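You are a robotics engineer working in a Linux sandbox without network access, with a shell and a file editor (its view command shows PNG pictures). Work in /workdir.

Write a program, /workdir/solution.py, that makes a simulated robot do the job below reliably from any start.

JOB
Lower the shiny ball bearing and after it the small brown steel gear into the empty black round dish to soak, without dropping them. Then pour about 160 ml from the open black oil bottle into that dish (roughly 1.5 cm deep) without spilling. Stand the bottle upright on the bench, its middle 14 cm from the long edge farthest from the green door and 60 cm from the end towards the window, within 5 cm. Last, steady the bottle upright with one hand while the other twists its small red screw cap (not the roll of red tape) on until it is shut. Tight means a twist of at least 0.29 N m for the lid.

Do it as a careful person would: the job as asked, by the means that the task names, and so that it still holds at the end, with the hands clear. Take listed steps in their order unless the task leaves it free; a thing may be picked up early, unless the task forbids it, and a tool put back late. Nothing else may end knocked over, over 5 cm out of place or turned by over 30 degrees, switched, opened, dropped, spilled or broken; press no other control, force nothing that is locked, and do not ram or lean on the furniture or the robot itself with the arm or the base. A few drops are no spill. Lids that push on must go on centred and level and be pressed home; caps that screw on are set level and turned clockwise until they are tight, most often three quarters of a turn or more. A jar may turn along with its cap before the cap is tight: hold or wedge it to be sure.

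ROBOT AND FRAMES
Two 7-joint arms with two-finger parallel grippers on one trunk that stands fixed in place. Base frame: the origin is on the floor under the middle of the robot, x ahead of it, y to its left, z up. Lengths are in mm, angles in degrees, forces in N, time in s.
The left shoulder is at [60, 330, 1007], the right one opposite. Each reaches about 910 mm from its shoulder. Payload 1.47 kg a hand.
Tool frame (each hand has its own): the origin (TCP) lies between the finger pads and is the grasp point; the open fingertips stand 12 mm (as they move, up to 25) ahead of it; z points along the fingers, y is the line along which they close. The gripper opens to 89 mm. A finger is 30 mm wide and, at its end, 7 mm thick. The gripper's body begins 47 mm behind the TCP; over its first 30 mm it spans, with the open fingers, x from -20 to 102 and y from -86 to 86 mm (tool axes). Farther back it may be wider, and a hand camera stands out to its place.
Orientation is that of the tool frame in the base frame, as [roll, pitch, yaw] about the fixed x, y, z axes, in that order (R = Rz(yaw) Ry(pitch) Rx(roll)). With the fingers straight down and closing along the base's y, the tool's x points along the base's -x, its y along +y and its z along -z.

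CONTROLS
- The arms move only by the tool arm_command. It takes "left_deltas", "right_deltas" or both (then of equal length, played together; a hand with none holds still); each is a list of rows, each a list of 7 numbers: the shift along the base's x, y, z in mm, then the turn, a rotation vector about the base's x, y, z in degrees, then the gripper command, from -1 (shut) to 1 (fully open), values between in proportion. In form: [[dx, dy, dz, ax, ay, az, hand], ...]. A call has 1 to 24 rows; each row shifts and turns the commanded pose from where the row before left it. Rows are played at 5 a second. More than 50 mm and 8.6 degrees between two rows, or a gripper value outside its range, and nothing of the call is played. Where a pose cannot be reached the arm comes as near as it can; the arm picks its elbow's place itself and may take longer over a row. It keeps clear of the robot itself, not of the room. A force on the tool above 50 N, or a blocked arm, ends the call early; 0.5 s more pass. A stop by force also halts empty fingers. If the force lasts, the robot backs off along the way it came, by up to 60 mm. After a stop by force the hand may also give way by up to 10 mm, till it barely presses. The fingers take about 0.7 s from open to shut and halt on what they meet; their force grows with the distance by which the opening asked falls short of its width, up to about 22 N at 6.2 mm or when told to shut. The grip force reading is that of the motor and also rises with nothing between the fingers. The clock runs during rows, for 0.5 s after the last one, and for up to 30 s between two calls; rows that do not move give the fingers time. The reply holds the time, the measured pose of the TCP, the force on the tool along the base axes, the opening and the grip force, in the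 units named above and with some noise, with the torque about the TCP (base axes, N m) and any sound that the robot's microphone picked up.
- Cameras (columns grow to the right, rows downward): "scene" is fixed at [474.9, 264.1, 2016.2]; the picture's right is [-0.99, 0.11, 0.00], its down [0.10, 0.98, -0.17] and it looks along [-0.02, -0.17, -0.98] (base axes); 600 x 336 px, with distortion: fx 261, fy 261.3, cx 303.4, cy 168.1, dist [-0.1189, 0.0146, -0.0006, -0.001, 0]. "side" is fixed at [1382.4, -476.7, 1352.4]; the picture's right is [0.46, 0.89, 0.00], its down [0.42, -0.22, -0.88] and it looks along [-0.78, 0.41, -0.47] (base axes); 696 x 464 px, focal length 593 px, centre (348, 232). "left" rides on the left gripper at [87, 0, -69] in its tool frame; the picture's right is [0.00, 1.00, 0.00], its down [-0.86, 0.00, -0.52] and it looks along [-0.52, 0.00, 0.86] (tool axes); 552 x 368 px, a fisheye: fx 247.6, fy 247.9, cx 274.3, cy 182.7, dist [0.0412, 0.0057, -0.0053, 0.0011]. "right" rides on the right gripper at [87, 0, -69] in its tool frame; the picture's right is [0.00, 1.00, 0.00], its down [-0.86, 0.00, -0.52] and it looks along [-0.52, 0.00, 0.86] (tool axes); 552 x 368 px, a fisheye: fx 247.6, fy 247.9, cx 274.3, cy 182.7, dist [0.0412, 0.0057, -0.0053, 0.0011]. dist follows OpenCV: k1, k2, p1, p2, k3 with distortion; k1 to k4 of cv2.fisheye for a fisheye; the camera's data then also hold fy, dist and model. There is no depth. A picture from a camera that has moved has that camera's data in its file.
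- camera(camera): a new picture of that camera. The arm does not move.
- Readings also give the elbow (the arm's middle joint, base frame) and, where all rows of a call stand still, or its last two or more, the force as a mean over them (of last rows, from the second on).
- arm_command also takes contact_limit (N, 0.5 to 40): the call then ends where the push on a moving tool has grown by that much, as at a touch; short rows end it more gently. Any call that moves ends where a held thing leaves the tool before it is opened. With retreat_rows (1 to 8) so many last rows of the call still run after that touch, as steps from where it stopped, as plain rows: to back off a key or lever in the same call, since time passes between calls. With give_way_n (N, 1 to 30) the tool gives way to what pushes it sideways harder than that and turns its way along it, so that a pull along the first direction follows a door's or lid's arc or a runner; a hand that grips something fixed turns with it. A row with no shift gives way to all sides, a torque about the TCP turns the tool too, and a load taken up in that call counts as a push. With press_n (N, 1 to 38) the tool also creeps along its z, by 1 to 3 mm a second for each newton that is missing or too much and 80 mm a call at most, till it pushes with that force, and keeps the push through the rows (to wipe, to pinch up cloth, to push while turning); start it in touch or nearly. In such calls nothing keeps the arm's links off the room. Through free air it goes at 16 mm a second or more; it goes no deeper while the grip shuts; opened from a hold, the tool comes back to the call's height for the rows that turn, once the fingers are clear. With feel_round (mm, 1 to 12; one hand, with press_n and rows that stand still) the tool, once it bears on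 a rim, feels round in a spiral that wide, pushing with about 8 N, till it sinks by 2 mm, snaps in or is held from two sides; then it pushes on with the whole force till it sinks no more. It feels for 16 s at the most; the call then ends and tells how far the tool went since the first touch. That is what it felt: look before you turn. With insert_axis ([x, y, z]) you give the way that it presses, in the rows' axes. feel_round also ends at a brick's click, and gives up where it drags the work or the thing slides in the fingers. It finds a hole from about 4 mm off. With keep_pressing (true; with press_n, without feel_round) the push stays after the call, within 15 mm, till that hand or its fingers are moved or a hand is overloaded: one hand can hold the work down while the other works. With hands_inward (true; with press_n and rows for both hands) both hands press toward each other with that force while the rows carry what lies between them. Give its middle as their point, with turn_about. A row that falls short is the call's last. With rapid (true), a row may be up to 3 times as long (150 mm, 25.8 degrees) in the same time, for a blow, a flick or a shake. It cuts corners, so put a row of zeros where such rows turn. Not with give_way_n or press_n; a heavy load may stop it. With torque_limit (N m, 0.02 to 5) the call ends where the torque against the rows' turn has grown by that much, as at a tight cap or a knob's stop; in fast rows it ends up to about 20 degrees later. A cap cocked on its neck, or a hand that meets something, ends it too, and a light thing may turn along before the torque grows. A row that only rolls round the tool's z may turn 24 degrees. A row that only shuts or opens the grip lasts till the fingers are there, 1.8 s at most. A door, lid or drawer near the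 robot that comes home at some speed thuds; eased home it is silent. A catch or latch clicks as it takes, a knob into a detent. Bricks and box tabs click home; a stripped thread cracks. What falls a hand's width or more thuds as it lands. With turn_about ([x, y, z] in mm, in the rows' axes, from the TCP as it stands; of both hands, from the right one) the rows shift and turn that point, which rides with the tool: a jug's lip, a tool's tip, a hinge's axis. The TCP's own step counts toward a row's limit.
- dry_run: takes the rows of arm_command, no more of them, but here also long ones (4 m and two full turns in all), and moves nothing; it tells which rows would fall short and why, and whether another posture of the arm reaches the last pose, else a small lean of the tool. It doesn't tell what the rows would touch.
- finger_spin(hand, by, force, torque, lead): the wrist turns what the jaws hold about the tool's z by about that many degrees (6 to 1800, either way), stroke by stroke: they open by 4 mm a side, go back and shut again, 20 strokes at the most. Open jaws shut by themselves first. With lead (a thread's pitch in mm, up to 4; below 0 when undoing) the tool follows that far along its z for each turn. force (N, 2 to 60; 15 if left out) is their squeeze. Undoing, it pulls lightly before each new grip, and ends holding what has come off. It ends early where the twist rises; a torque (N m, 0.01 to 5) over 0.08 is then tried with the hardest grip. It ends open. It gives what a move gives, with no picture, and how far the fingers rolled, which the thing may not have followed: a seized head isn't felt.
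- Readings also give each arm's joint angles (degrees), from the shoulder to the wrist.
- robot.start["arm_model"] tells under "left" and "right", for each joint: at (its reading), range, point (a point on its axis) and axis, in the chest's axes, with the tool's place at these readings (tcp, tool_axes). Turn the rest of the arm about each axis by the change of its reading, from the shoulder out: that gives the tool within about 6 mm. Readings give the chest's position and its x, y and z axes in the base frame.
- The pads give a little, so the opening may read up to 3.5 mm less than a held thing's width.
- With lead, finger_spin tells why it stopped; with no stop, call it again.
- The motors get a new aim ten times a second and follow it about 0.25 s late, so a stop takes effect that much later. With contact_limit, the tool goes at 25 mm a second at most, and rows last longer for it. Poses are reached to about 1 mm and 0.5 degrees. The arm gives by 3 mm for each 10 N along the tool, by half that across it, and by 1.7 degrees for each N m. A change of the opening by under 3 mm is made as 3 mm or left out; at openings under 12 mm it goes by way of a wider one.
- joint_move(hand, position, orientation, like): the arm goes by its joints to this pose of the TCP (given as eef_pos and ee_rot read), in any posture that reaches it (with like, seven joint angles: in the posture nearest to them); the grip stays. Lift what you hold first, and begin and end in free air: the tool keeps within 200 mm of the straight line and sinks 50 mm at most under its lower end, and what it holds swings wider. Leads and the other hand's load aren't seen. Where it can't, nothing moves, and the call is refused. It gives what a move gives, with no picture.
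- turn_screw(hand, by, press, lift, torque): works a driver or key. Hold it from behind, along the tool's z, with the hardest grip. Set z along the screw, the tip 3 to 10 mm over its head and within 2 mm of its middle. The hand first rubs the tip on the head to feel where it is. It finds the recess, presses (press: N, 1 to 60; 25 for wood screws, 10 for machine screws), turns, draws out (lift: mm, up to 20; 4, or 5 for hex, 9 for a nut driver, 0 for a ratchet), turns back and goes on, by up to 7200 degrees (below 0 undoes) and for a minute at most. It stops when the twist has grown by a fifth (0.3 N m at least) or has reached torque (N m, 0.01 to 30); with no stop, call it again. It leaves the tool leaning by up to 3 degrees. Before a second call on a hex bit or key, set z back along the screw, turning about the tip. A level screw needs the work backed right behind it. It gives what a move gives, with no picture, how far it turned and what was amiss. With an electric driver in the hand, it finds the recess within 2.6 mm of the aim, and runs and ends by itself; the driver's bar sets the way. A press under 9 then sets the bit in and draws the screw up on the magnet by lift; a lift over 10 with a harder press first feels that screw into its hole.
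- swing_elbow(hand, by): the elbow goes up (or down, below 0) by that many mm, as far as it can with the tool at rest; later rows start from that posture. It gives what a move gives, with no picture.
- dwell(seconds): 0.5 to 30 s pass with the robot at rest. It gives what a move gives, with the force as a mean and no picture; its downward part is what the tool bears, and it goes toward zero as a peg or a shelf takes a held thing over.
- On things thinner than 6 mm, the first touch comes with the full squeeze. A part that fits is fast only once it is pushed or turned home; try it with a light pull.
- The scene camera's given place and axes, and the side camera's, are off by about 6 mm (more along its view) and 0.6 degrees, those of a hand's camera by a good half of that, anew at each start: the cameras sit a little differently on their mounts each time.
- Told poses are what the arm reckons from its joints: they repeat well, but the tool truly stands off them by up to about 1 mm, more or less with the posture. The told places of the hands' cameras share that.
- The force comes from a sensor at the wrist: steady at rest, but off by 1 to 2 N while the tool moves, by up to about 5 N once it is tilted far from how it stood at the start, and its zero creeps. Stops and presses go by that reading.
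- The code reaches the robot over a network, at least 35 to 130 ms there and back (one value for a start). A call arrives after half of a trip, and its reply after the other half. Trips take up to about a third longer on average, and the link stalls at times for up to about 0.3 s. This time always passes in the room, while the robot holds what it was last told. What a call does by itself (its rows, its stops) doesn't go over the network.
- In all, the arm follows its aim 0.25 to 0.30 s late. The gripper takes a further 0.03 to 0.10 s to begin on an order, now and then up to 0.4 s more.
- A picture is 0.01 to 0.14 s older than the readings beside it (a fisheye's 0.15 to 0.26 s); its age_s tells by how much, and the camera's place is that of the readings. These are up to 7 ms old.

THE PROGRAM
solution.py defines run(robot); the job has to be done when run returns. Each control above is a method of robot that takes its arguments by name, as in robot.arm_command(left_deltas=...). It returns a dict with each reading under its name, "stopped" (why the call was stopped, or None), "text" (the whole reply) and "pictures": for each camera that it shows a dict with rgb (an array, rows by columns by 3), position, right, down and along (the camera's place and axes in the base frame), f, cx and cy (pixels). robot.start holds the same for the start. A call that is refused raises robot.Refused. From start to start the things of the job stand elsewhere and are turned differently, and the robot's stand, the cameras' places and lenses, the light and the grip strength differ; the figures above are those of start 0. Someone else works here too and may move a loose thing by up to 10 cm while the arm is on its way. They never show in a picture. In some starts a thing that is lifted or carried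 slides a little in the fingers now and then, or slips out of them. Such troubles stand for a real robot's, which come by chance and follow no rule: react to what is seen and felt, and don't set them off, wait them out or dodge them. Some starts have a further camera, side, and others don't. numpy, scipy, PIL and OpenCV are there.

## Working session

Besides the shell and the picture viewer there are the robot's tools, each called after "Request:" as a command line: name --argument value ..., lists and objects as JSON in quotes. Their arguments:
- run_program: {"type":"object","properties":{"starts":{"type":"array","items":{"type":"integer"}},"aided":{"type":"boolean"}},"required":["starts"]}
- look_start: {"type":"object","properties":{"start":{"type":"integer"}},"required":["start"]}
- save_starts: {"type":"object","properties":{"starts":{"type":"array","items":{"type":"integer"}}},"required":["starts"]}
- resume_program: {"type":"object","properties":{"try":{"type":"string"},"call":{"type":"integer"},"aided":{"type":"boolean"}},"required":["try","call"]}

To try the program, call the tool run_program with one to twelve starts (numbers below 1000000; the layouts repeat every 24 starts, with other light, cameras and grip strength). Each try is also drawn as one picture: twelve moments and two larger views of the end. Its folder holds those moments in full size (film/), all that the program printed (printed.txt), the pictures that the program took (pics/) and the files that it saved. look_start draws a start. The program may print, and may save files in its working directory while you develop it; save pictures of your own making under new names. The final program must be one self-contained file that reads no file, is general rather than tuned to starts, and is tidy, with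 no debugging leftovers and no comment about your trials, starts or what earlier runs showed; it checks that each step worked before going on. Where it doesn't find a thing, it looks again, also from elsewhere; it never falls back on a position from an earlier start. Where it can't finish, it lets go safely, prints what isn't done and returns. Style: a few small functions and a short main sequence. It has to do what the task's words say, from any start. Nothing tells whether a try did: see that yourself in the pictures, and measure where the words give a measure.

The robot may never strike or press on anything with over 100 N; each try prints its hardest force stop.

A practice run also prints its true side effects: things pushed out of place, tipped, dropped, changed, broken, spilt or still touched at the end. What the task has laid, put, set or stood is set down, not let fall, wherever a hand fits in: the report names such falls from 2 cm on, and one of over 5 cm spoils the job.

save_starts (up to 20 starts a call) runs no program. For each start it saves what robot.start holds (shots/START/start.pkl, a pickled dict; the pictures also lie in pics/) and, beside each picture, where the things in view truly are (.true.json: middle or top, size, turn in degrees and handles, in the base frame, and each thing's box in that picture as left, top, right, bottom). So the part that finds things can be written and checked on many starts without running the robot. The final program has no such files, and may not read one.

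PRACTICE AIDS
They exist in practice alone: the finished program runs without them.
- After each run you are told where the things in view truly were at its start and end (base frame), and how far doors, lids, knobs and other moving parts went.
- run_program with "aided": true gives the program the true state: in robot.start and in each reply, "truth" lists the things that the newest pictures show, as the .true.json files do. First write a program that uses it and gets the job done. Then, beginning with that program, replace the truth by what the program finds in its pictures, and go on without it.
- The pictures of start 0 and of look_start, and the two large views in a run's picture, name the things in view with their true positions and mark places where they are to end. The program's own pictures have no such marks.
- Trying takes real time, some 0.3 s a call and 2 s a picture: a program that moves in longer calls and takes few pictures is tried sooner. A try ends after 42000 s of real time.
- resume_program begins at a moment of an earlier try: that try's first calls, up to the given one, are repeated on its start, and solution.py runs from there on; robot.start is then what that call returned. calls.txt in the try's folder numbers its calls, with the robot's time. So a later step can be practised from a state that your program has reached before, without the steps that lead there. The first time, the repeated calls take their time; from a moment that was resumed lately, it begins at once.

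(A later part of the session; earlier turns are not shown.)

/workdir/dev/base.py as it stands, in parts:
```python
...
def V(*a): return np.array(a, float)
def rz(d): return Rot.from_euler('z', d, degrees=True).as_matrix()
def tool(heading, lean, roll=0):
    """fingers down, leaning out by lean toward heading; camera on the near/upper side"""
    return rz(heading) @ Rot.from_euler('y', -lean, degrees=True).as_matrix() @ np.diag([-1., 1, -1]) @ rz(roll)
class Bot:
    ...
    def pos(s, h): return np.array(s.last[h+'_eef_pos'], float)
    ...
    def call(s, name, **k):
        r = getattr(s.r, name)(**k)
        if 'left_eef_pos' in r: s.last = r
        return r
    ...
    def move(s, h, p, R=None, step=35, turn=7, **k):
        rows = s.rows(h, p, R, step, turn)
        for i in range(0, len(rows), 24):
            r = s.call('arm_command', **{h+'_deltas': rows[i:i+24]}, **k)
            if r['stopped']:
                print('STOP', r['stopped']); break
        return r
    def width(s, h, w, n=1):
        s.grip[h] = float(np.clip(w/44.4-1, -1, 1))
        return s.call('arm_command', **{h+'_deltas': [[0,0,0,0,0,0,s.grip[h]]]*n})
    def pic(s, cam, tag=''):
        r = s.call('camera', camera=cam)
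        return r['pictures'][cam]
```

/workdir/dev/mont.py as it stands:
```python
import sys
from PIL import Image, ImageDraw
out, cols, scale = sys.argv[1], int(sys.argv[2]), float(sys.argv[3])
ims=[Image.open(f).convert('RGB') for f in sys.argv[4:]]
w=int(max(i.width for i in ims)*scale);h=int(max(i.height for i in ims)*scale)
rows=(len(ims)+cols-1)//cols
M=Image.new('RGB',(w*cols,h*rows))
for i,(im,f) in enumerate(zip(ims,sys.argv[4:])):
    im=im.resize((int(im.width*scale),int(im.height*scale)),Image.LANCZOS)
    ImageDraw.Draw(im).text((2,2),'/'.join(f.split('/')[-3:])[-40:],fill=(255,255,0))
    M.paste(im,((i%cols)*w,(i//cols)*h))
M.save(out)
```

View /workdir/pics/a.png

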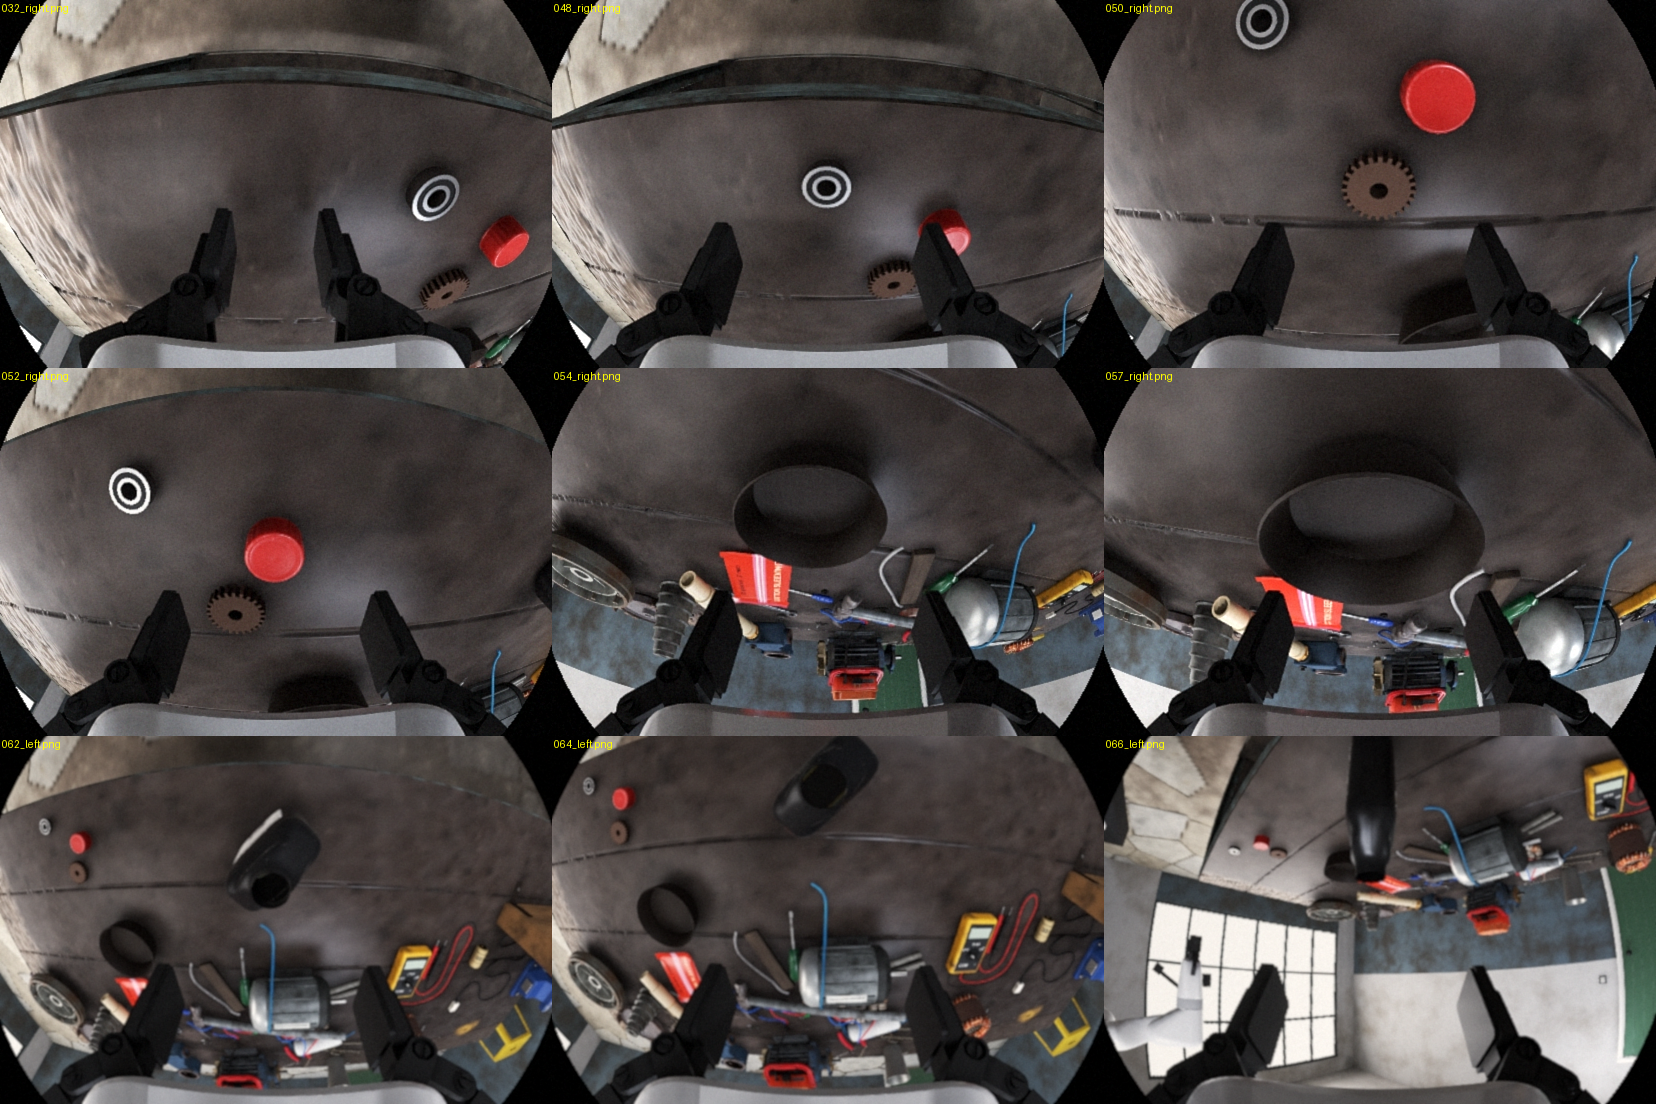

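```bash
cd /workdir; cat > dev/vis.py <<'E'
import numpy as np, cv2, json
from PIL import Image
def load(path):
    path=path.replace('.png','')
    p=json.load(open(path+'.json'))
    for k in ('position','right','down','along','dist'):
        if k in p: p[k]=np.array(p[k],float)
    p['rgb']=np.array(Image.open(path+'.png').convert('RGB'))
    return p
def project(pic, P):
    d=np.asarray(P,float)-pic['position']
    x,y,z=d@pic['right'],d@pic['down'],d@pic['along']
    k=pic.get('dist',np.zeros(5))
    if pic.get('model')=='fisheye':
        r=np.hypot(x,y)+1e-9; t=np.arctan2(r,z); t2=t*t
        s=t*(1+t2*(k[0]+t2*(k[1]+t2*(k[2]+t2*k[3]))))/r
        u,v=x*s,y*s
    else:
        z=np.maximum(z,1e-6); x,y=x/z,y/z; r2=x*x+y*y
        s=1+r2*(k[0]+r2*(k[1]+r2*k[4]))
        u=x*s+2*k[2]*x*y+k[3]*(r2+2*x*x); v=y*s+k[2]*(r2+2*y*y)+2*k[3]*x*y
    return np.stack([pic['cx']+pic['f']*u,pic['cy']+pic.get('fy',pic['f'])*v],-1)
def plane(pic,o,eu,ev,nu,nv):
    U,W=np.meshgrid(np.arange(nu),np.arange(nv))
    P=np.asarray(o,float)+U[...,None]*np.asarray(eu,float)+W[...,None]*np.asarray(ev,float)
    uv=project(pic,P).astype(np.float32)
    return cv2.remap(pic['rgb'],uv[...,0],uv[...,1],cv2.INTER_CUBIC)
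def gam(im,g=0.55): return (255*(im/255.)**g).astype(np.uint8)
def grid(im,step,col=(0,255,0)):
    o=im.copy(); o[::step]=col; o[:,::step]=col
    return cv2.addWeighted(im,0.75,o,0.25,0)
E
python3 - <<'E'
import sys; sys.path.insert(0,'dev')
from vis import *
d='runs/003_start0/pics/'
a=np.radians(136); L=np.array([np.cos(a),np.sin(a),0]); S=np.array([np.sin(a),-np.cos(a),0]); Z=np.array([0,0,1.])
c=np.array([568,215,750.])
ims=[]
for f,e in (('075_right',L),('068_left',S),('076_side',S)):
    ims.append(grid(gam(plane(load(d+f),c-80*e+240*Z,e/3,-Z/3,480,750)),30))
row2=[]
for f,cc in (('064_left',(568,215,973)),('062_left',(568,215,973)),('057_right',(785,-95,796))):
    r=80 if cc[2]<900 else 48
    row2.append(grid(gam(plane(load(d+f),np.array(cc)+[-r,-r,0],[0,r/240,0],[r/240,0,0],480,480),0.45),2400//r))
Image.fromarray(np.vstack([np.hstack(ims),np.hstack(row2)])).save('pics/a.png')
E
```

```text
(no output)
```

View /workdir/pics/a.png

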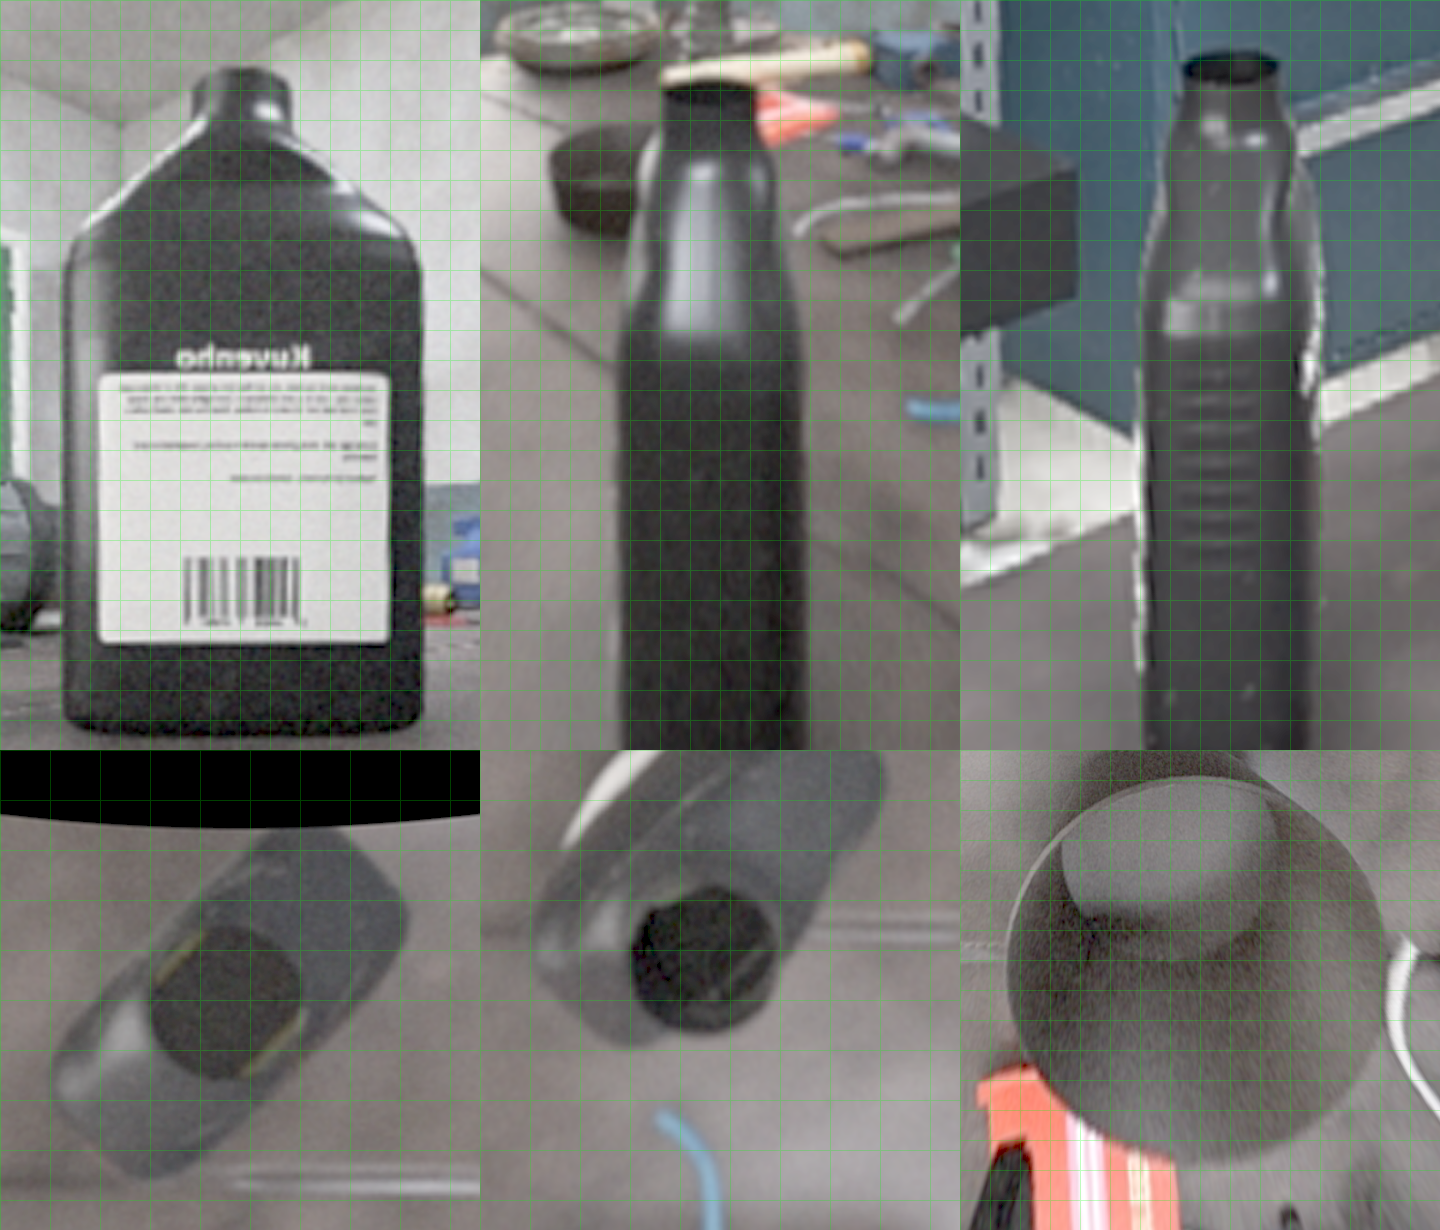

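```bash
cd /workdir; cat > dev/kin.py <<'E'
def fk(m, q):
    R, t = np.eye(3), np.zeros(3); pts, axs = [], []
    for p, a, d in zip(np.array(m['point']), np.array(m['axis']), np.asarray(q)-m['at']):
        a = a/np.linalg.norm(a)
        pts.append(R@p+t); axs.append(R@a)
        S = cv2.Rodrigues(a*np.radians(d))[0]
        t = t+R@(p-S@p); R = R@S
    up = V(0,0,1007)
    return R@m['tcp']+t+up, R@np.array(m['tool_axes']).T, np.array(pts)+up, np.array(axs)
def ik(m, p, R, q0, n=100):
    q = np.array(q0, float); lo, hi = np.array(m['range']).T
    for _ in range(n):
        t, S, pts, axs = fk(m, q)
        e = np.r_[p-t, 300*Rot.from_matrix(R@S.T).as_rotvec()]
        if np.linalg.norm(e) < .3: break
        J = np.vstack([np.cross(axs, t-pts).T, 300*axs.T])
        dq = np.degrees(J.T@np.linalg.solve(J@J.T+100*np.eye(6), e))
        q = np.clip(q+dq*min(1, 15/abs(dq).max()), lo, hi)
    return q, np.linalg.norm(e)
E
cat > /tmp/t.py <<'E'
exec(open('/workdir/dev/base.py').read()); exec(open('/workdir/dev/kin.py').read())
st=pickle.load(open('/workdir/shots/0/start.pkl','rb'))
for h,y in (('right',-330),('left',330)):
    m=st['arm_model'][h]
    t,R,pts,axs=fk(m,np.zeros(7)); print(h,t,'\n',R,'\n',pts,'\n',axs)
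    for roll in (0,180):
      for lean,x,z in ((0,450,1100),(0,600,800),(45,880,790),(80,800,850),(80,600,850)):
        for q0 in ([0,20,0,100,0,60,0],[0,20,0,100,0,60,170],[0,20,0,100,0,60,-170]):
            q,e=ik(m,V(x,y,z),tool(0,lean,roll),q0)
            if e<1: print(roll,lean,x,z,q); break
E
python3 /tmp/t.py
```

```text
right [ -40.86 -329.95 1889.25] 
 [[-1. -0.  0.]
 [ 0. -1. -0.]
 [ 0. -0.  1.]] 
 [[  60.   -330.   1007.  ]
 [  60.   -330.   1007.  ]
 [  60.   -329.98 1299.97]
 [ 112.54 -329.96 1299.95]
 [  35.07 -330.03 1642.43]
 [  35.07 -330.03 1642.43]
 [ -40.88 -329.96 1739.45]] 
 [[ 0.  0.  1.]
 [-0.  1.  0.]
 [ 0.  0.  1.]
 [ 0.  1. -0.]
 [ 0.  0.  1.]
 [ 0.  1. -0.]
 [ 0. -0.  1.]]
0 0 600 800 [ 23.97  28.69 -25.92 111.05  17.55  44.1  168.08]
0 45 880 790 [ 16.32  68.71 -22.81  62.    60.2   11.15 140.64]
0 80 800 850 [ -9.45  61.64  13.66  96.87  -0.83 -57.45 168.14]
0 80 600 850 [-16.83  49.09  17.48 140.23  -2.71 -87.07 166.31]
180 0 450 1100 [  0.   -16.79  -0.   112.32  -0.    84.46  -0.  ]
180 0 600 800 [ -0.    26.02   0.   111.53   0.    42.44  -0.01]
180 45 880 790 [-0.01 64.55  0.01 68.03  0.01  2.42 -0.01]
180 80 800 850 [ -0.02  60.65   0.03  96.85  -0.01 -57.5   -0.01]
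180 80 600 850 [ -0.03  47.15   0.03 140.16  -0.02 -87.33  -0.02]
left [ -40.94  329.96 1889.34] 
 [[-1.  0. -0.]
 [-0. -1.  0.]
 [-0.  0.  1.]] 
 [[  60.    330.   1007.  ]
 [  60.    330.   1007.  ]
 [  60.    330.05 1299.97]
 [ 112.47  329.98 1300.05]
 [  35.02  330.   1642.59]
 [  35.02  330.   1642.59]
 [ -40.99  330.   1739.54]] 
 [[ 0.  0. -1.]
 [-0.  1.  0.]
 [-0.  0. -1.]
 [ 0.  1. -0.]
 [ 0. -0. -1.]
 [ 0.  1. -0.]
 [ 0. -0. -1.]]
0 0 600 800 [ -23.97   28.69   25.93  111.07  -17.56   44.09 -168.07]
0 45 880 790 [ -16.32   68.7    22.79   62.03  -60.21   11.13 -140.62]
0 80 800 850 [ -9.43  61.66  13.63  96.86  -0.82 -57.45 168.16]
0 80 600 850 [-16.84  49.14  17.5  140.2   -2.71 -87.07 166.28]
180 0 450 1100 [ -0.01 -16.78  -0.   112.33  -0.    84.45  -0.01]
180 0 600 800 [ -0.01  26.03  -0.   111.53   0.    42.44  -0.01]
180 45 880 790 [-0.01 64.55  0.01 68.04  0.01  2.42 -0.02]
180 80 800 850 [ -0.03  60.65   0.03  96.85  -0.02 -57.49  -0.01]
180 80 600 850 [ -0.06  47.16   0.04 140.15  -0.03 -87.31  -0.03]
```

```bash
cd /workdir; sed -i 's/np.diag(\[-1., 1, -1\])/np.diag([1., -1, -1])/; s/camera on the near\/upper side/camera on the far\/upper side/' dev/base.py
cat >> dev/base.py <<'E'
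    def jm(s, h, p, R):
        sg = 1 if h=='right' else -1
        q, e = ik(s.r.start['arm_model'][h], np.asarray(p,float), R, [0,20,0,100,0,60,0])
        return s.call('joint_move', hand=h, position=[float(x) for x in p], orientation=[float(x) for x in Rot.from_matrix(R).as_euler('xyz',degrees=True)], like=[float(x) for x in q])
    def look(s, cam):
        s.call('dwell', seconds=0.5)
        return s.pic(cam)
    def truth(s, name):
        for t in s.last.get('truth', []):
            if t['name']==name: return t
    def show(s, h, tag=''):
        r = s.last
        print(tag, 't', r['time_s'], 'p', r[h+'_eef_pos'], r[h+'_ee_rot'], 'F', r.get(h+'_mean force', r[h+'_force']), 'M', r[h+'_moment'], 'w', r[h+'_width'], r[h+'_finger_force'], 'q', r[h+'_joint angles'], r['stopped'] or '')
E
cat > dev/e2.py <<'E'
def run(robot):
    b = Bot(robot)
    T = {t['name']: t for t in robot.start['truth']}
    r = b.jm('right', V(480,-330,1100), tool(0,0)); print(r['text'])
    b.look('right')
    r = b.jm('left', V(480,330,1120), tool(0,0)); b.show('left')
    b.look('left')
    c = V(*T['black parts dish']['centre']); c[2]=750
    b.move('right', c+V(-87,0,130), tool(0,0)); b.look('right'); b.show('right')
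    b.width('right', 0)
    b.move('right', c+V(0,0,100), tool(0,0)); b.show('right')
    b.move('right', c+V(0,0,40), tool(0,0))
    b.move('right', c+V(0,0,15), tool(0,0), step=2, contact_limit=2); b.show('right','floor')
    z = b.pos('right')[2]-750
    b.move('right', c+V(0,0,z+3), tool(0,0)); b.look('right')
    b.move('right', c+V(0,-35,z+3), tool(0,0))
    b.move('right', c+V(0,-55,z+3), tool(0,0), step=2); b.look('scene'); b.show('right'); print(b.truth('black parts dish'))
    c2 = V(*b.truth('black parts dish')['centre']); c2[2]=750
    b.move('right', c2+V(0,0,z+33), tool(0,0)); b.move('right', c2+V(0,35,z+33), tool(0,0))
    b.move('right', c2+V(0,62,z+33), tool(0,0), step=2); b.look('scene'); b.show('right'); print(b.truth('black parts dish'))
    c2 = V(*b.truth('black parts dish')['centre']); c2[2]=750
    b.move('right', c2+V(0,0,z+33), tool(0,0)); b.move('right', c2+V(0,0,z+60), tool(0,0)); b.move('right', c2+V(0,63,z+50), tool(0,0))
    b.move('right', c2+V(0,63,z+25), tool(0,0), step=2, contact_limit=1); b.show('right','rim')
    b.move('right', V(600,-330,950), tool(0,0))
    for D,lean in ((900,45),(900,50),(740,0),(860,30)):
        tgt = V(60+D,-330,783)
        b.move('right', V(700,-330,850), tool(0,lean))
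        rows = b.rows('right', tgt-V(60,0,0), tool(0,lean), 50, 8)+[[5,0,0,0,0,0,-1]]*14
        print(D, lean, len(rows), robot.dry_run(right_deltas=rows)['text'])
    B = T['oil bottle']; c = V(*B['centre']); c[2]=750; yaw=B['yaw']
    b.move('left', c+V(-70,0,300), tool(0,0)); b.look('left')
    b.move('left', c+V(0,0,280), tool(yaw,0)); b.look('left')
    b.width('left', 28,2)
    b.move('left', c+V(0,0,230), tool(yaw,0), step=2, contact_limit=2); b.show('left','top')
    b.move('left', c+V(0,0,280), tool(yaw,0))
    for h in (238,232,226,220):
        b.width('left', 60, 2)
        b.move('left', c+V(0,0,h), tool(yaw,0), step=10, contact_limit=5)
        b.width('left', 0, 1); b.show('left', f'neck {h}')
    b.width('left', 60, 2)
    b.move('left', c+V(0,0,228), tool(yaw,0))
    b.call('dwell', seconds=1.5); b.show('left','tare')
    b.width('left', 0, 1)
    b.move('left', c+V(0,0,240), tool(yaw,0), step=4)
    for i in range(3): b.call('dwell', seconds=1.5); b.show('left','lifted')
    b.look('left'); b.look('side'); print(b.truth('oil bottle'))
    b.move('left', c+V(-60,-100,240), tool(0,0), step=15, turn=4); b.look('side'); b.show('left'); print(b.truth('oil bottle'))
    b.move('left', c+V(-60,-100,220), tool(0,0), step=2, contact_limit=5); b.show('left')
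    b.width('left', 88, 2)
    b.move('left', c+V(-60,-100,320), tool(0,0)); b.look('side'); print(b.truth('oil bottle'))
E
cat dev/base.py dev/kin.py dev/e2.py > solution.py
```

```text
(no output)
```

Request:
run_program --starts '[10]' --aided true

```text
start 10: the program ran to its end; ended at 113 s after 83 calls; force stops 0; side effects: dark bowl was pushed out of place; picture: runs/004_start10/film.png
truly, at the start (base frame, mm): new ball bearing middle [630.0, -323.0, 755.0], turned -147.0 degrees; black parts dish middle [730.0, -192.0, 773.0], turned 71.0 degrees; steel gear middle [575.0, -62.0, 756.0], turned -125.0 degrees; oil bottle middle [663.0, 333.0, 861.0], turned -32.0 degrees; bare back strip top [580.0, 100.0, 750.0], turned 90.0 degrees; lid middle [550.0, -150.0, 761.0], turned 90.0 degrees
truly, at the end (base frame, mm): new ball bearing middle [630.0, -323.0, 755.0], turned -147.0 degrees; black parts dish middle [822.0, -67.0, 773.0], turned 63.0 degrees; steel gear middle [575.0, -62.0, 756.0], turned -125.0 degrees; oil bottle middle [604.0, 235.0, 861.0], turned 0.0 degrees; bare back strip top [580.0, 100.0, 750.0], turned 90.0 degrees; lid middle [550.0, -150.0, 761.0], turned 90.0 degrees; ceiling fan housing middle [1015.0, -482.0, 779.0], turned 100.0 degrees; red sleeving packet middle [984.0, -137.0, 755.0]; teal wire middle [864.0, 218.0, 813.0]; stepped coil former middle [1087.0, -298.0, 817.0], turned 90.0 degrees; grey cooler motor middle [898.0, 256.0, 809.0], turned 93.0 degrees; cooler motor shaft middle [893.0, 358.0, 810.0], turned to -0.0 degrees (shut 0.0, open 360.0); cream outlet pipe middle [1089.0, -191.0, 781.0], turned 113.0 degrees; ring spanner middle [1077.0, -141.0, 754.0], turned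 -115.0 degrees; 10 mm black nut middle [992.0, -25.0, 752.0], turned -178.0 degrees; insulating paper scrap middle [1116.0, -238.0, 751.0], its own corners [[1167.0, -256.0, 750.0], [1161.0, -207.0, 750.0], [1064.0, -219.0, 750.0], [1070.0, -269.0, 750.0]], 100% lying open
truly, parts that move: cooler motor shaft turns from 0 (shut) to 360 (open) degrees: -0 at the start, -0 to -0 on the way, -0 at the end; tester dial turns from 0 (shut) to 110 (open) degrees: 0 at the start, 0 to 0 on the way, 0 at the end
2.0] stopped in row 19 (left hand): the force on the tool changed by as much as was asked; the commanded pose now lies on the row's line, as far along as the tool got
neck 238 t 76.8 p [662.6, 333.1, 988.3] [-179.8, 0.1, -32.1] F [0.14, -0.13, -0.27] M [0.03, 0.02, 0.01] w 32.8 28.0 q [-1.6, 26.0, 1.9, 78.7, -1.1, 75.3, -31.8] 
neck 232 t 80.3 p [663.5, 333.2, 981.6] [179.7, 0.0, -32.1] F [-0.06, -0.24, -0.3] M [0.05, -0.01, 0.0] w 32.8 28.0 q [-1.9, 26.5, 2.0, 79.1, -0.7, 74.6, -32.0] 
neck 226 t 84.0 p [662.4, 333.4, 975.8] [-179.8, 0.1, -32.1] F [0.05, 0.2, -0.08] M [-0.06, 0.01, 0.01] w 32.8 27.1 q [-1.7, 26.1, 1.9, 80.7, -1.1, 73.3, -31.8] 
neck 220 t 87.5 p [663.8, 332.6, 970.1] [-179.8, 0.1, -31.7] F [0.45, -0.19, -0.08] M [0.05, 0.05, 0.02] w 36.0 27.3 q [-1.6, 26.5, 1.9, 80.9, -1.1, 72.6, -31.3] 
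tare t 91.9 p [662.8, 333.6, 977.9] [179.8, -0.1, -32.2] F [0.35, -0.12, -0.29] M [0.0, 0.06, 0.0] w 60.4 0.1 q [-2.0, 26.2, 2.0, 80.1, -0.7, 73.8, -32.2] 
lifted t 96.6 p [662.6, 333.3, 990.2] [179.7, -0.1, -32.2] F [0.23, -0.16, -2.97] M [0.07, 0.03, 0.01] w 32.8 28.1 q [-1.9, 26.1, 2.0, 78.3, -0.7, 75.7, -32.2] 
lifted t 98.6 p [662.6, 333.3, 990.2] [179.7, -0.1, -32.2] F [0.18, -0.18, -2.97] M [0.03, 0.01, 0.01] w 32.8 27.8 q [-1.9, 26.1, 2.0, 78.3, -0.7, 75.7, -32.2] 
lifted t 100.7 p [662.6, 333.3, 990.2] [179.7, -0.1, -32.2] F [0.12, -0.17, -2.97] M [-0.01, 0.0, 0.0] w 32.8 27.9 q [-1.9, 26.1, 2.0, 78.3, -0.7, 75.7, -32.2] 
{'name': 'oil bottle', 'centre': [663.0, 333.0, 874.0], 'size': [117.0, 58.0, 223.0], 'yaw': -32.0, 'tilt': 0, 'foot_top_z': [762.0, 985.0]}
 t 106.4 p [603.4, 233.3, 989.9] [-179.8, 0.0, 0.0] F [0.32, -0.27, -2.82] M [0.06, 0.0, 0.01] w 32.8 27.9 q [9.0, 15.1, 1.4, 94.1, -0.6, 70.8, 10.5] 
{'name': 'oil bottle', 'centre': [604.0, 234.0, 873.0], 'size': [117.0, 58.0, 223.0], 'yaw': 0.0, 'tilt': 0, 'foot_top_z': [762.0, 985.0]}
STOP stopped in row 9 (left hand): the force on the tool changed by as much as was asked; the commanded pose now lies on the row's line, as far along as the tool got
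 t 108.9 p [604.1, 233.3, 978.1] [-179.8, 0.0, 0.0] F [0.3, 0.1, -2.2] M [-0.01, 0.04, 0.0] w 32.8 27.7 q [8.9, 15.5, 1.4, 95.5, -0.6, 69.0, 10.5] stopped in row 9 (left hand): the force on the tool changed by as much as was asked; the commanded pose now lies on the row's line, as far along as the tool got
{'name': 'oil bottle', 'centre': [604.0, 235.0, 861.0], 'size': [117.0, 58.0, 223.0], 'yaw': 0.0, 'tilt': 0, 'foot_top_z': [750.0, 973.0]}
```

```bash
cd /workdir; cut -c1-330 runs/004_start10/printed.txt | head -50; ls runs/004_start10/pics/*.png | tr '\n' ' '; cd runs/004_start10/pics; python3 /workdir/dev/mont.py /workdir/pics/a.png 3 1 $(ls *right.png *left.png | tail -n +3)
```

```text
time_s: 3.4
left_eef_pos: [360.0, 153.8, 1130.8]
left_ee_rot: [-180.0, 0.0, -179.9]
left_force: [0.2, 0.2, 0.1]
left_moment: [-0.02, 0.03, 0.0]
left_width: 88.8
left_finger_force: 0.0
left_joint angles: [69.5, -28.1, -28.0, 112.7, -12.7, 92.4, -136.0]
left_elbow: [49.0, 430.1, 1287.1]
right_eef_pos: [480.4, -330.6, 1099.8]
right_ee_rot: [-180.0, 0.0, -0.1]
right_force: [0.2, 0.1, 0.0]
right_moment: [-0.02, 0.03, -0.01]
right_width: 88.8
right_finger_force: 0.1
right_joint angles: [1.3, -11.0, -1.2, 106.9, -0.3, 84.1, 0.3]
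right_elbow: [56.1, -331.1, 1305.0]
chest position: [0.0, -0.0, 1007.2]
chest axes: [[1.0, 0.0, 0.0001], [0.0, 1.0, 0.0], [-0.0001, 0.0, 1.0]]
 t 8.0 p [480.4, 330.5, 1120.0] [180.0, 0.0, 0.0] F [0.5, 0.2, 0.0] M [-0.04, 0.08, 0.01] w 88.8 0.2 q [1.4, -10.4, -1.3, 103.0, -0.2, 87.4, 0.1] 
 t 13.4 p [642.8, -191.7, 881.3] [179.9, -0.1, 0.1] F [0.03, 0.04, -0.04] M [0.01, 0.01, 0.0] w 88.8 0.1 q [9.7, 29.3, 4.6, 91.6, -2.7, 59.2, 15.0] 
 t 16.8 p [730.3, -191.7, 851.4] [-179.8, 0.2, 0.1] F [-0.1, 0.6, 0.4] M [-0.05, 0.0, -0.01] w 0.0 22.5 q [9.5, 51.4, 3.8, 59.8, -3.0, 69.1, 12.8] 
STOP stopped in row 9 (right hand): the force on the tool changed by as much as was asked; the commanded pose now lies on the row's line, as far along as the tool got
floor t 20.2 p [730.3, -192.5, 773.7] [179.9, 0.1, 0.0] F [-0.2, 0.1, 0.3] M [-0.02, -0.02, -0.01] w 0.0 22.7 q [9.6, 56.6, 3.4, 63.4, -3.3, 60.2, 13.1] stopped in row 9 (right hand): the force on the tool changed by as much as was asked; the commanded pose now lies on the row's line, as far along as the tool got
 t 27.0 p [730.1, -247.0, 776.7] [179.7, -0.3, 0.0] F [-0.03, 0.34, -0.03] M [-0.05, 0.02, 0.0] w 0.0 21.9 q [5.3, 53.5, 3.0, 68.5, -3.2, 57.8, 8.7] 
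{'name': 'black parts dish', 'centre': [799.0, -110.0, 773.0], 'size': [136.0, 133.0, 46.0], 'yaw': 71.0, 'tilt': 0, 'foot_top_z': [750.0, 796.0]}
 t 37.5 p [763.5, -138.7, 796.5] [-179.8, -1.2, 0.0] F [-0.04, 0.07, 0.01] M [0.01, 0.0, 0.0] w 0.0 22.9 q [15.2, 75.6, 0.0, 25.1, -0.1, 78.1, 15.3] 
{'name': 'black parts dish', 'centre': [816.0, -77.0, 773.0], 'size': [136.0, 133.0, 46.0], 'yaw': 67.0, 'tilt': 0, 'foot_top_z': [750.0, 796.0]}
rim t 45.3 p [760.3, -120.0, 796.4] [-179.7, -1.7, 0.0] F [-0.4, -0.1, -0.4] M [0.0, -0.02, 0.0] w 0.0 22.7 q [16.9, 75.8, -0.8, 24.8, 0.6, 77.7, 16.6] 
900 45 19 right hand would fall short: row 12, 13, 14, 15, 16, 17, 18, 19 (row 12: the arm is stretched; short by 6.0 mm and 0.0 degrees; no clear posture reaches the last pose from here)
900 50 19 right hand would fall short: row 13, 14, 15, 16, 17, 18, 19 (row 13: the arm is stretched; short by 5.0 mm and 0.0 degrees; no clear posture reaches the last pose from here)
740 0 16 right hand would fall short: row 12, 13, 14, 15, 16 (row 12: the arm is stretched; short by 4.0 mm and 0.0 degrees; no clear posture reaches the last pose from here; it does with the tool turned by [21.0, -21.0, 0.0] degrees about the base axes)
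860 30 18 right hand would fall short: row 12, 13, 14, 15, 16, 17, 18 (row 12: the arm is stretched; short by 4.0 mm and 0.0 degrees; no clear posture reaches the last pose from here)
STOP stopped in row 19 (left hand): the force on the tool changed by as much as was asked; the commanded pose now lies on the row's line, as far along as the tool got
top t 69.1 p [663.7, 333.2, 998.1] [179.8, -0.1, -32.1] F [-0.5, 0.0, 0.5] M [0.0, -0.01, 0.01] w 28.0 0.0 q [-1.8, 26.3, 1.9, 76.7, -0.7, 77.0, -32.0] stopped in row 19 (left hand): the force on the tool changed by as much as was asked; the commanded pose now lies on the row's line, as far along as the tool got
neck 238 t 76.8 p [662.6, 333.1, 988.3] [-179.8, 0.1, -32.1] F [0.14, -0.13, -0.27] M [0.03, 0.02, 0.01] w 32.8 28.0 q [-1.6, 26.0, 1.9, 78.7, -1.1, 75.3, -31.8] 
neck 232 t 80.3 p [663.5, 333.2, 981.6] [179.7, 0.0, -32.1] F [-0.06, -0.24, -0.3] M [0.05, -0.01, 0.0] w 32.8 28.0 q [-1.9, 26.5, 2.0, 79.1, -0.7, 74.6, -32.0] 
neck 226 t 84.0 p [662.4, 333.4, 975.8] [-179.8, 0.1, -32.1] F [0.05, 0.2, -0.08] M [-0.06, 0.01, 0.01] w 32.8 27.1 q [-1.7, 26.1, 1.9, 80.7, -1.1, 73.3, -31.8] 
neck 220 t 87.5 p [663.8, 332.6, 970.1] [-179.8, 0.1, -31.7] F [0.45, -0.19, -0.08] M [0.05, 0.05, 0.02] w 36.0 27.3 q [-1.6, 26.5, 1.9, 80.9, -1.1, 72.6, -31.3] 
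tare t 91.9 p [662.8, 333.6, 977.9] [179.8, -0.1, -32.2] F [0.35, -0.12, -0.29] M [0.0, 0.06, 0.0] w 60.4 0.1 q [-2.0, 26.2, 2.0, 80.1, -0.7, 73.8, -32.2] 
lifted t 96.6 p [662.6, 333.3, 990.2] [179.7, -0.1, -32.2] F [0.23, -0.16, -2.97] M [0.07, 0.03, 0.01] w 32.8 28.1 q [-1.9, 26.1, 2.0, 78.3, -0.7, 75.7, -32.2] 
lifted t 98.6 p [662.6, 333.3, 990.2] [179.7, -0.1, -32.2] F [0.18, -0.18, -2.97] M [0.03, 0.01, 0.01] w 32.8 27.8 q [-1.9, 26.1, 2.0, 78.3, -0.7, 75.7, -32.2] 
lifted t 100.7 p [662.6, 333.3, 990.2] [179.7, -0.1, -32.2] F [0.12, -0.17, -2.97] M [-0.01, 0.0, 0.0] w 32.8 27.9 q [-1.9, 26.1, 2.0, 78.3, -0.7, 75.7, -32.2] 
{'name': 'oil bottle', 'centre': [663.0, 333.0, 874.0], 'size': [117.0, 58.0, 223.0], 'yaw': -32.0, 'tilt': 0, 'foot_top_z': [762.0, 985.0]}
 t 106.4 p [603.4, 233.3, 989.9] [-179.8, 0.0, 0.0] F [0.32, -0.27, -2.82] M [0.06, 0.0, 0.01] w 32.8 27.9 q [9.0, 15.1, 1.4, 94.1, -0.6, 70.8, 10.5] 
{'name': 'oil bottle', 'centre': [604.0, 234.0, 873.0], 'size': [117.0, 58.0, 223.0], 'yaw': 0.0, 'tilt': 0, 'foot_top_z': [762.0, 985.0]}
STOP stopped in row 9 (left hand): the force on the tool changed by as much as was asked; the commanded pose now lies on the row's line, as far along as the tool got
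 t 108.9 p [604.1, 233.3, 978.1] [-179.8, 0.0, 0.0] F [0.3, 0.1, -2.2] M [-0.01, 0.04, 0.0] w 32.8 27.7 q [8.9, 15.5, 1.4, 95.5, -0.6, 69.0, 10.5] stopped in row 9 (left hand): the force on the tool changed by as much as was asked; the commanded pose now lies on the row's line, as far along as the tool got
{'name': 'oil bottle', 'centre': [604.0, 235.0, 861.0], 'size': [117.0, 58.0, 223.0], 'yaw': 0.0, 'tilt': 0, 'foot_top_z': [750.0, 973.0]}
runs/004_start10/pics/000_left.png runs/004_start10/pics/000_right.png runs/004_start10/pics/000_scene.png runs/004_start10/pics/000_side.png runs/004_start10/pics/003_right.png runs/004_start10/pics/007_left.png runs/004_start10/pics/011_right.png runs/004_start10/pics/019_right.png runs/004_start10/pics/024_scene.png runs/004_start10/pics/033_scene.png runs/004_start10/pics/054_left.png runs/004_start10/pics/057_left.png runs/004_start10/pics/089_left.png runs/004_start10/pics/091_side.png runs/004_start10/pics/095_side.png runs/004_start10/pics/101_side.png 
```

View /workdir/pics/a.png

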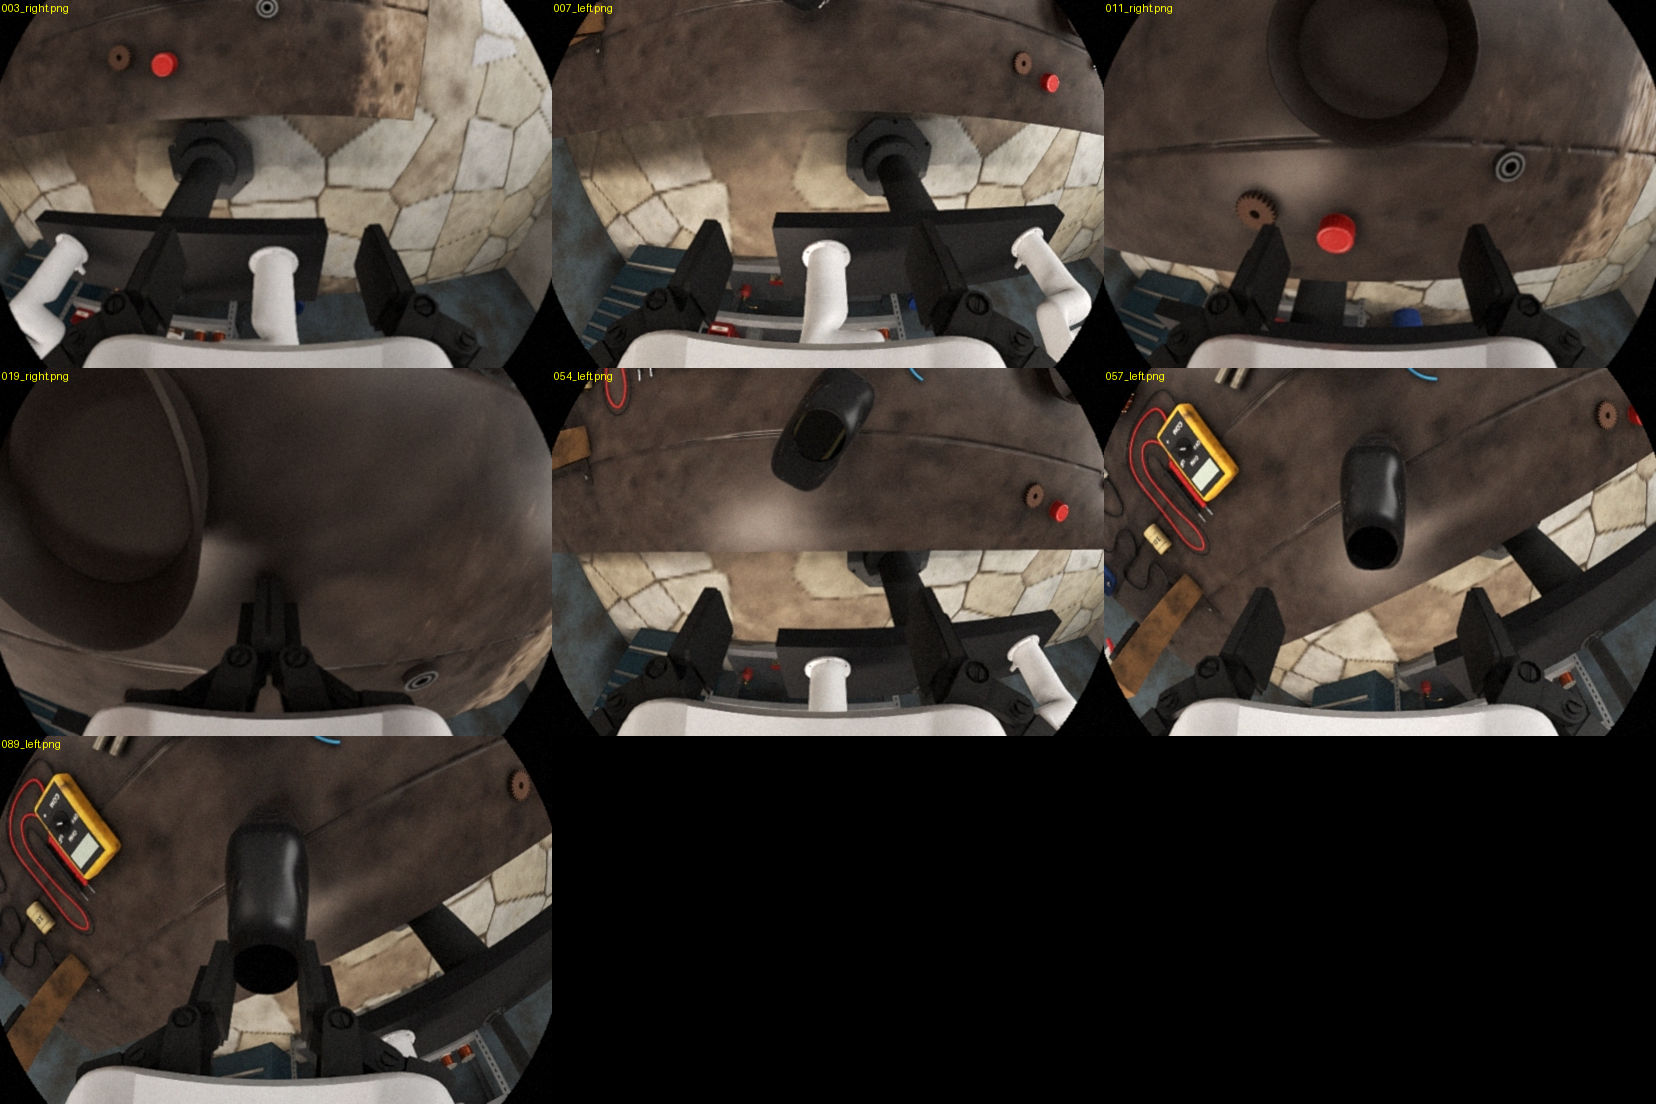

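```bash
cd /workdir; python3 - <<'E'
import sys; sys.path.insert(0,'dev')
from vis import *
d='runs/004_start10/pics/'
ims=[]
for f,cc in (('011_right',(730,-192,796)),('011_right',(730,-192,753)),('019_right',(799,-110,796)),('019_right',(799,-110,753))):
    r=80
    im=plane(load(d+f),np.array(cc)+[-r,-r,0],[0,r/320,0],[r/320,0,0],640,640).astype(float)
    ims.append(grid(np.clip(im*3,0,255).astype(np.uint8),40))
Image.fromarray(np.vstack([np.hstack(ims[:2]),np.hstack(ims[2:])])).save('pics/a.png')
E
cat > dev/e3.py <<'E'
def run(robot):
    b = Bot(robot)
    T = {t['name']: t for t in robot.start['truth']}
    b.jm('right', V(480,-330,1100), tool(0,0))
    b.jm('left', V(480,330,1120), tool(0,0))
    B = T['oil bottle']; c = V(*B['centre']); c[2]=750; yaw=(B['yaw']+90)%180-90
    b.move('left', c+V(0,0,280), tool(yaw,0)); b.look('left')
    B = b.truth('oil bottle'); c = V(*B['centre']); c[2]=750; yaw=(B['yaw']+90)%180-90
    b.width('left', 70, 2)
    b.move('left', c+V(0,0,280), tool(yaw,0))
    b.move('left', c+V(0,0,228), tool(yaw,0))
    b.call('dwell', seconds=1.5); b.show('left','tare')
    b.width('left', 0, 1)
    b.move('left', c+V(0,0,240), tool(yaw,0), step=4)
    b.call('dwell', seconds=1.5); b.show('left','lifted')
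    s = V(620,60,750)
    b.move('left', s+V(0,0,240), tool(20,0), step=15, turn=4)
    b.move('left', s+V(0,0,220), tool(20,0), step=2, contact_limit=5)
    b.width('left', 88, 2)
    b.move('left', s+V(0,0,320), tool(20,0)); b.look('scene'); print(b.truth('oil bottle'))
    b.move('left', V(500,330,1100), tool(0,0))
    B = b.truth('oil bottle')
    b.look('scene'); B = b.truth('oil bottle'); c = V(*B['centre']); c[2]=750; yaw=(B['yaw']+90)%180-90
    R = tool(yaw,75); u = rz(yaw)[:,0]
    g = c+V(0,0,105)-22*u
    b.move('right', g-110*R[:,2]+V(0,-100,100), tool(yaw,45))
    b.move('right', g-90*R[:,2], R); b.look('right'); b.show('right'); print(b.truth('oil bottle'))
    b.move('right', g, R, step=15, contact_limit=4); b.look('right')
    b.call('dwell', seconds=2); b.show('right','tare')
    b.width('right', 0); b.show('right','grip')
    b.move('right', g+V(0,0,20), R, step=5)
    b.call('dwell', seconds=2); b.show('right','lifted'); b.look('right'); print(b.truth('oil bottle'))
    lip_t = R.T@(c+V(0,0,223+20)+16*rz(yaw)[:,1]-b.pos('right'))
    b.look('scene'); D = V(*b.truth('black parts dish')['centre']); D[2]=750
    print('dish', D)
    b.move('left', D+V(-60,190,230), tool(-50,25)); b.show('left')
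    def pose(t, lipz):
        Rt = Rot.from_euler('x', -t, degrees=True).as_matrix()@tool(0,75)
        return D+V(0,-15,lipz)-Rt@lip_t, Rt
    b.move('right', b.pos('right')+V(0,0,60), R)
    p,Rt = pose(0,300)
    b.move('right', p, Rt, step=15, turn=4)
    for t,z in ((20,280),(40,230),(55,190),(65,160),(72,135)):
        b.move('right', *pose(t,z), step=15, turn=4); b.call('dwell', seconds=1); b.show('right', f'tilt {t}')
    b.look('left'); b.look('right')
    for t in range(74,112,2):
        z = max(85, 135-(t-72)*3.0)
        b.move('right', *pose(t,z), step=15, turn=1)
        for i in range(2):
            r = b.call('dwell', seconds=1.5); print(t, r['time_s'], r['right_mean force'], r['right_moment'], r['right_width'], r['text'].split('\n')[-1] if 'sound' in r['text'] else '')
        if t%4==2: b.pic('left'); print(b.truth('oil bottle'), b.truth('black parts dish'))
    b.look('right'); b.look('side')
    for t,z in ((90,90),(72,135),(55,190),(20,280),(0,300)):
        b.move('right', *pose(t,z), step=15, turn=4); b.call('dwell', seconds=1); b.show('right', f'tilt {t}')
    b.move('right', g+V(0,0,80), R, step=15, turn=4)
    b.move('right', g+V(0,0,20), R)
    b.call('dwell', seconds=2); b.show('right','held')
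    b.move('right', g+V(0,0,-5), R, step=2, contact_limit=3); b.width('right', 88, 2)
    b.call('dwell', seconds=2); b.show('right','tare')
    b.look('left')
E
cat dev/base.py dev/kin.py dev/e3.py > solution.py
```

```text
(no output)
```

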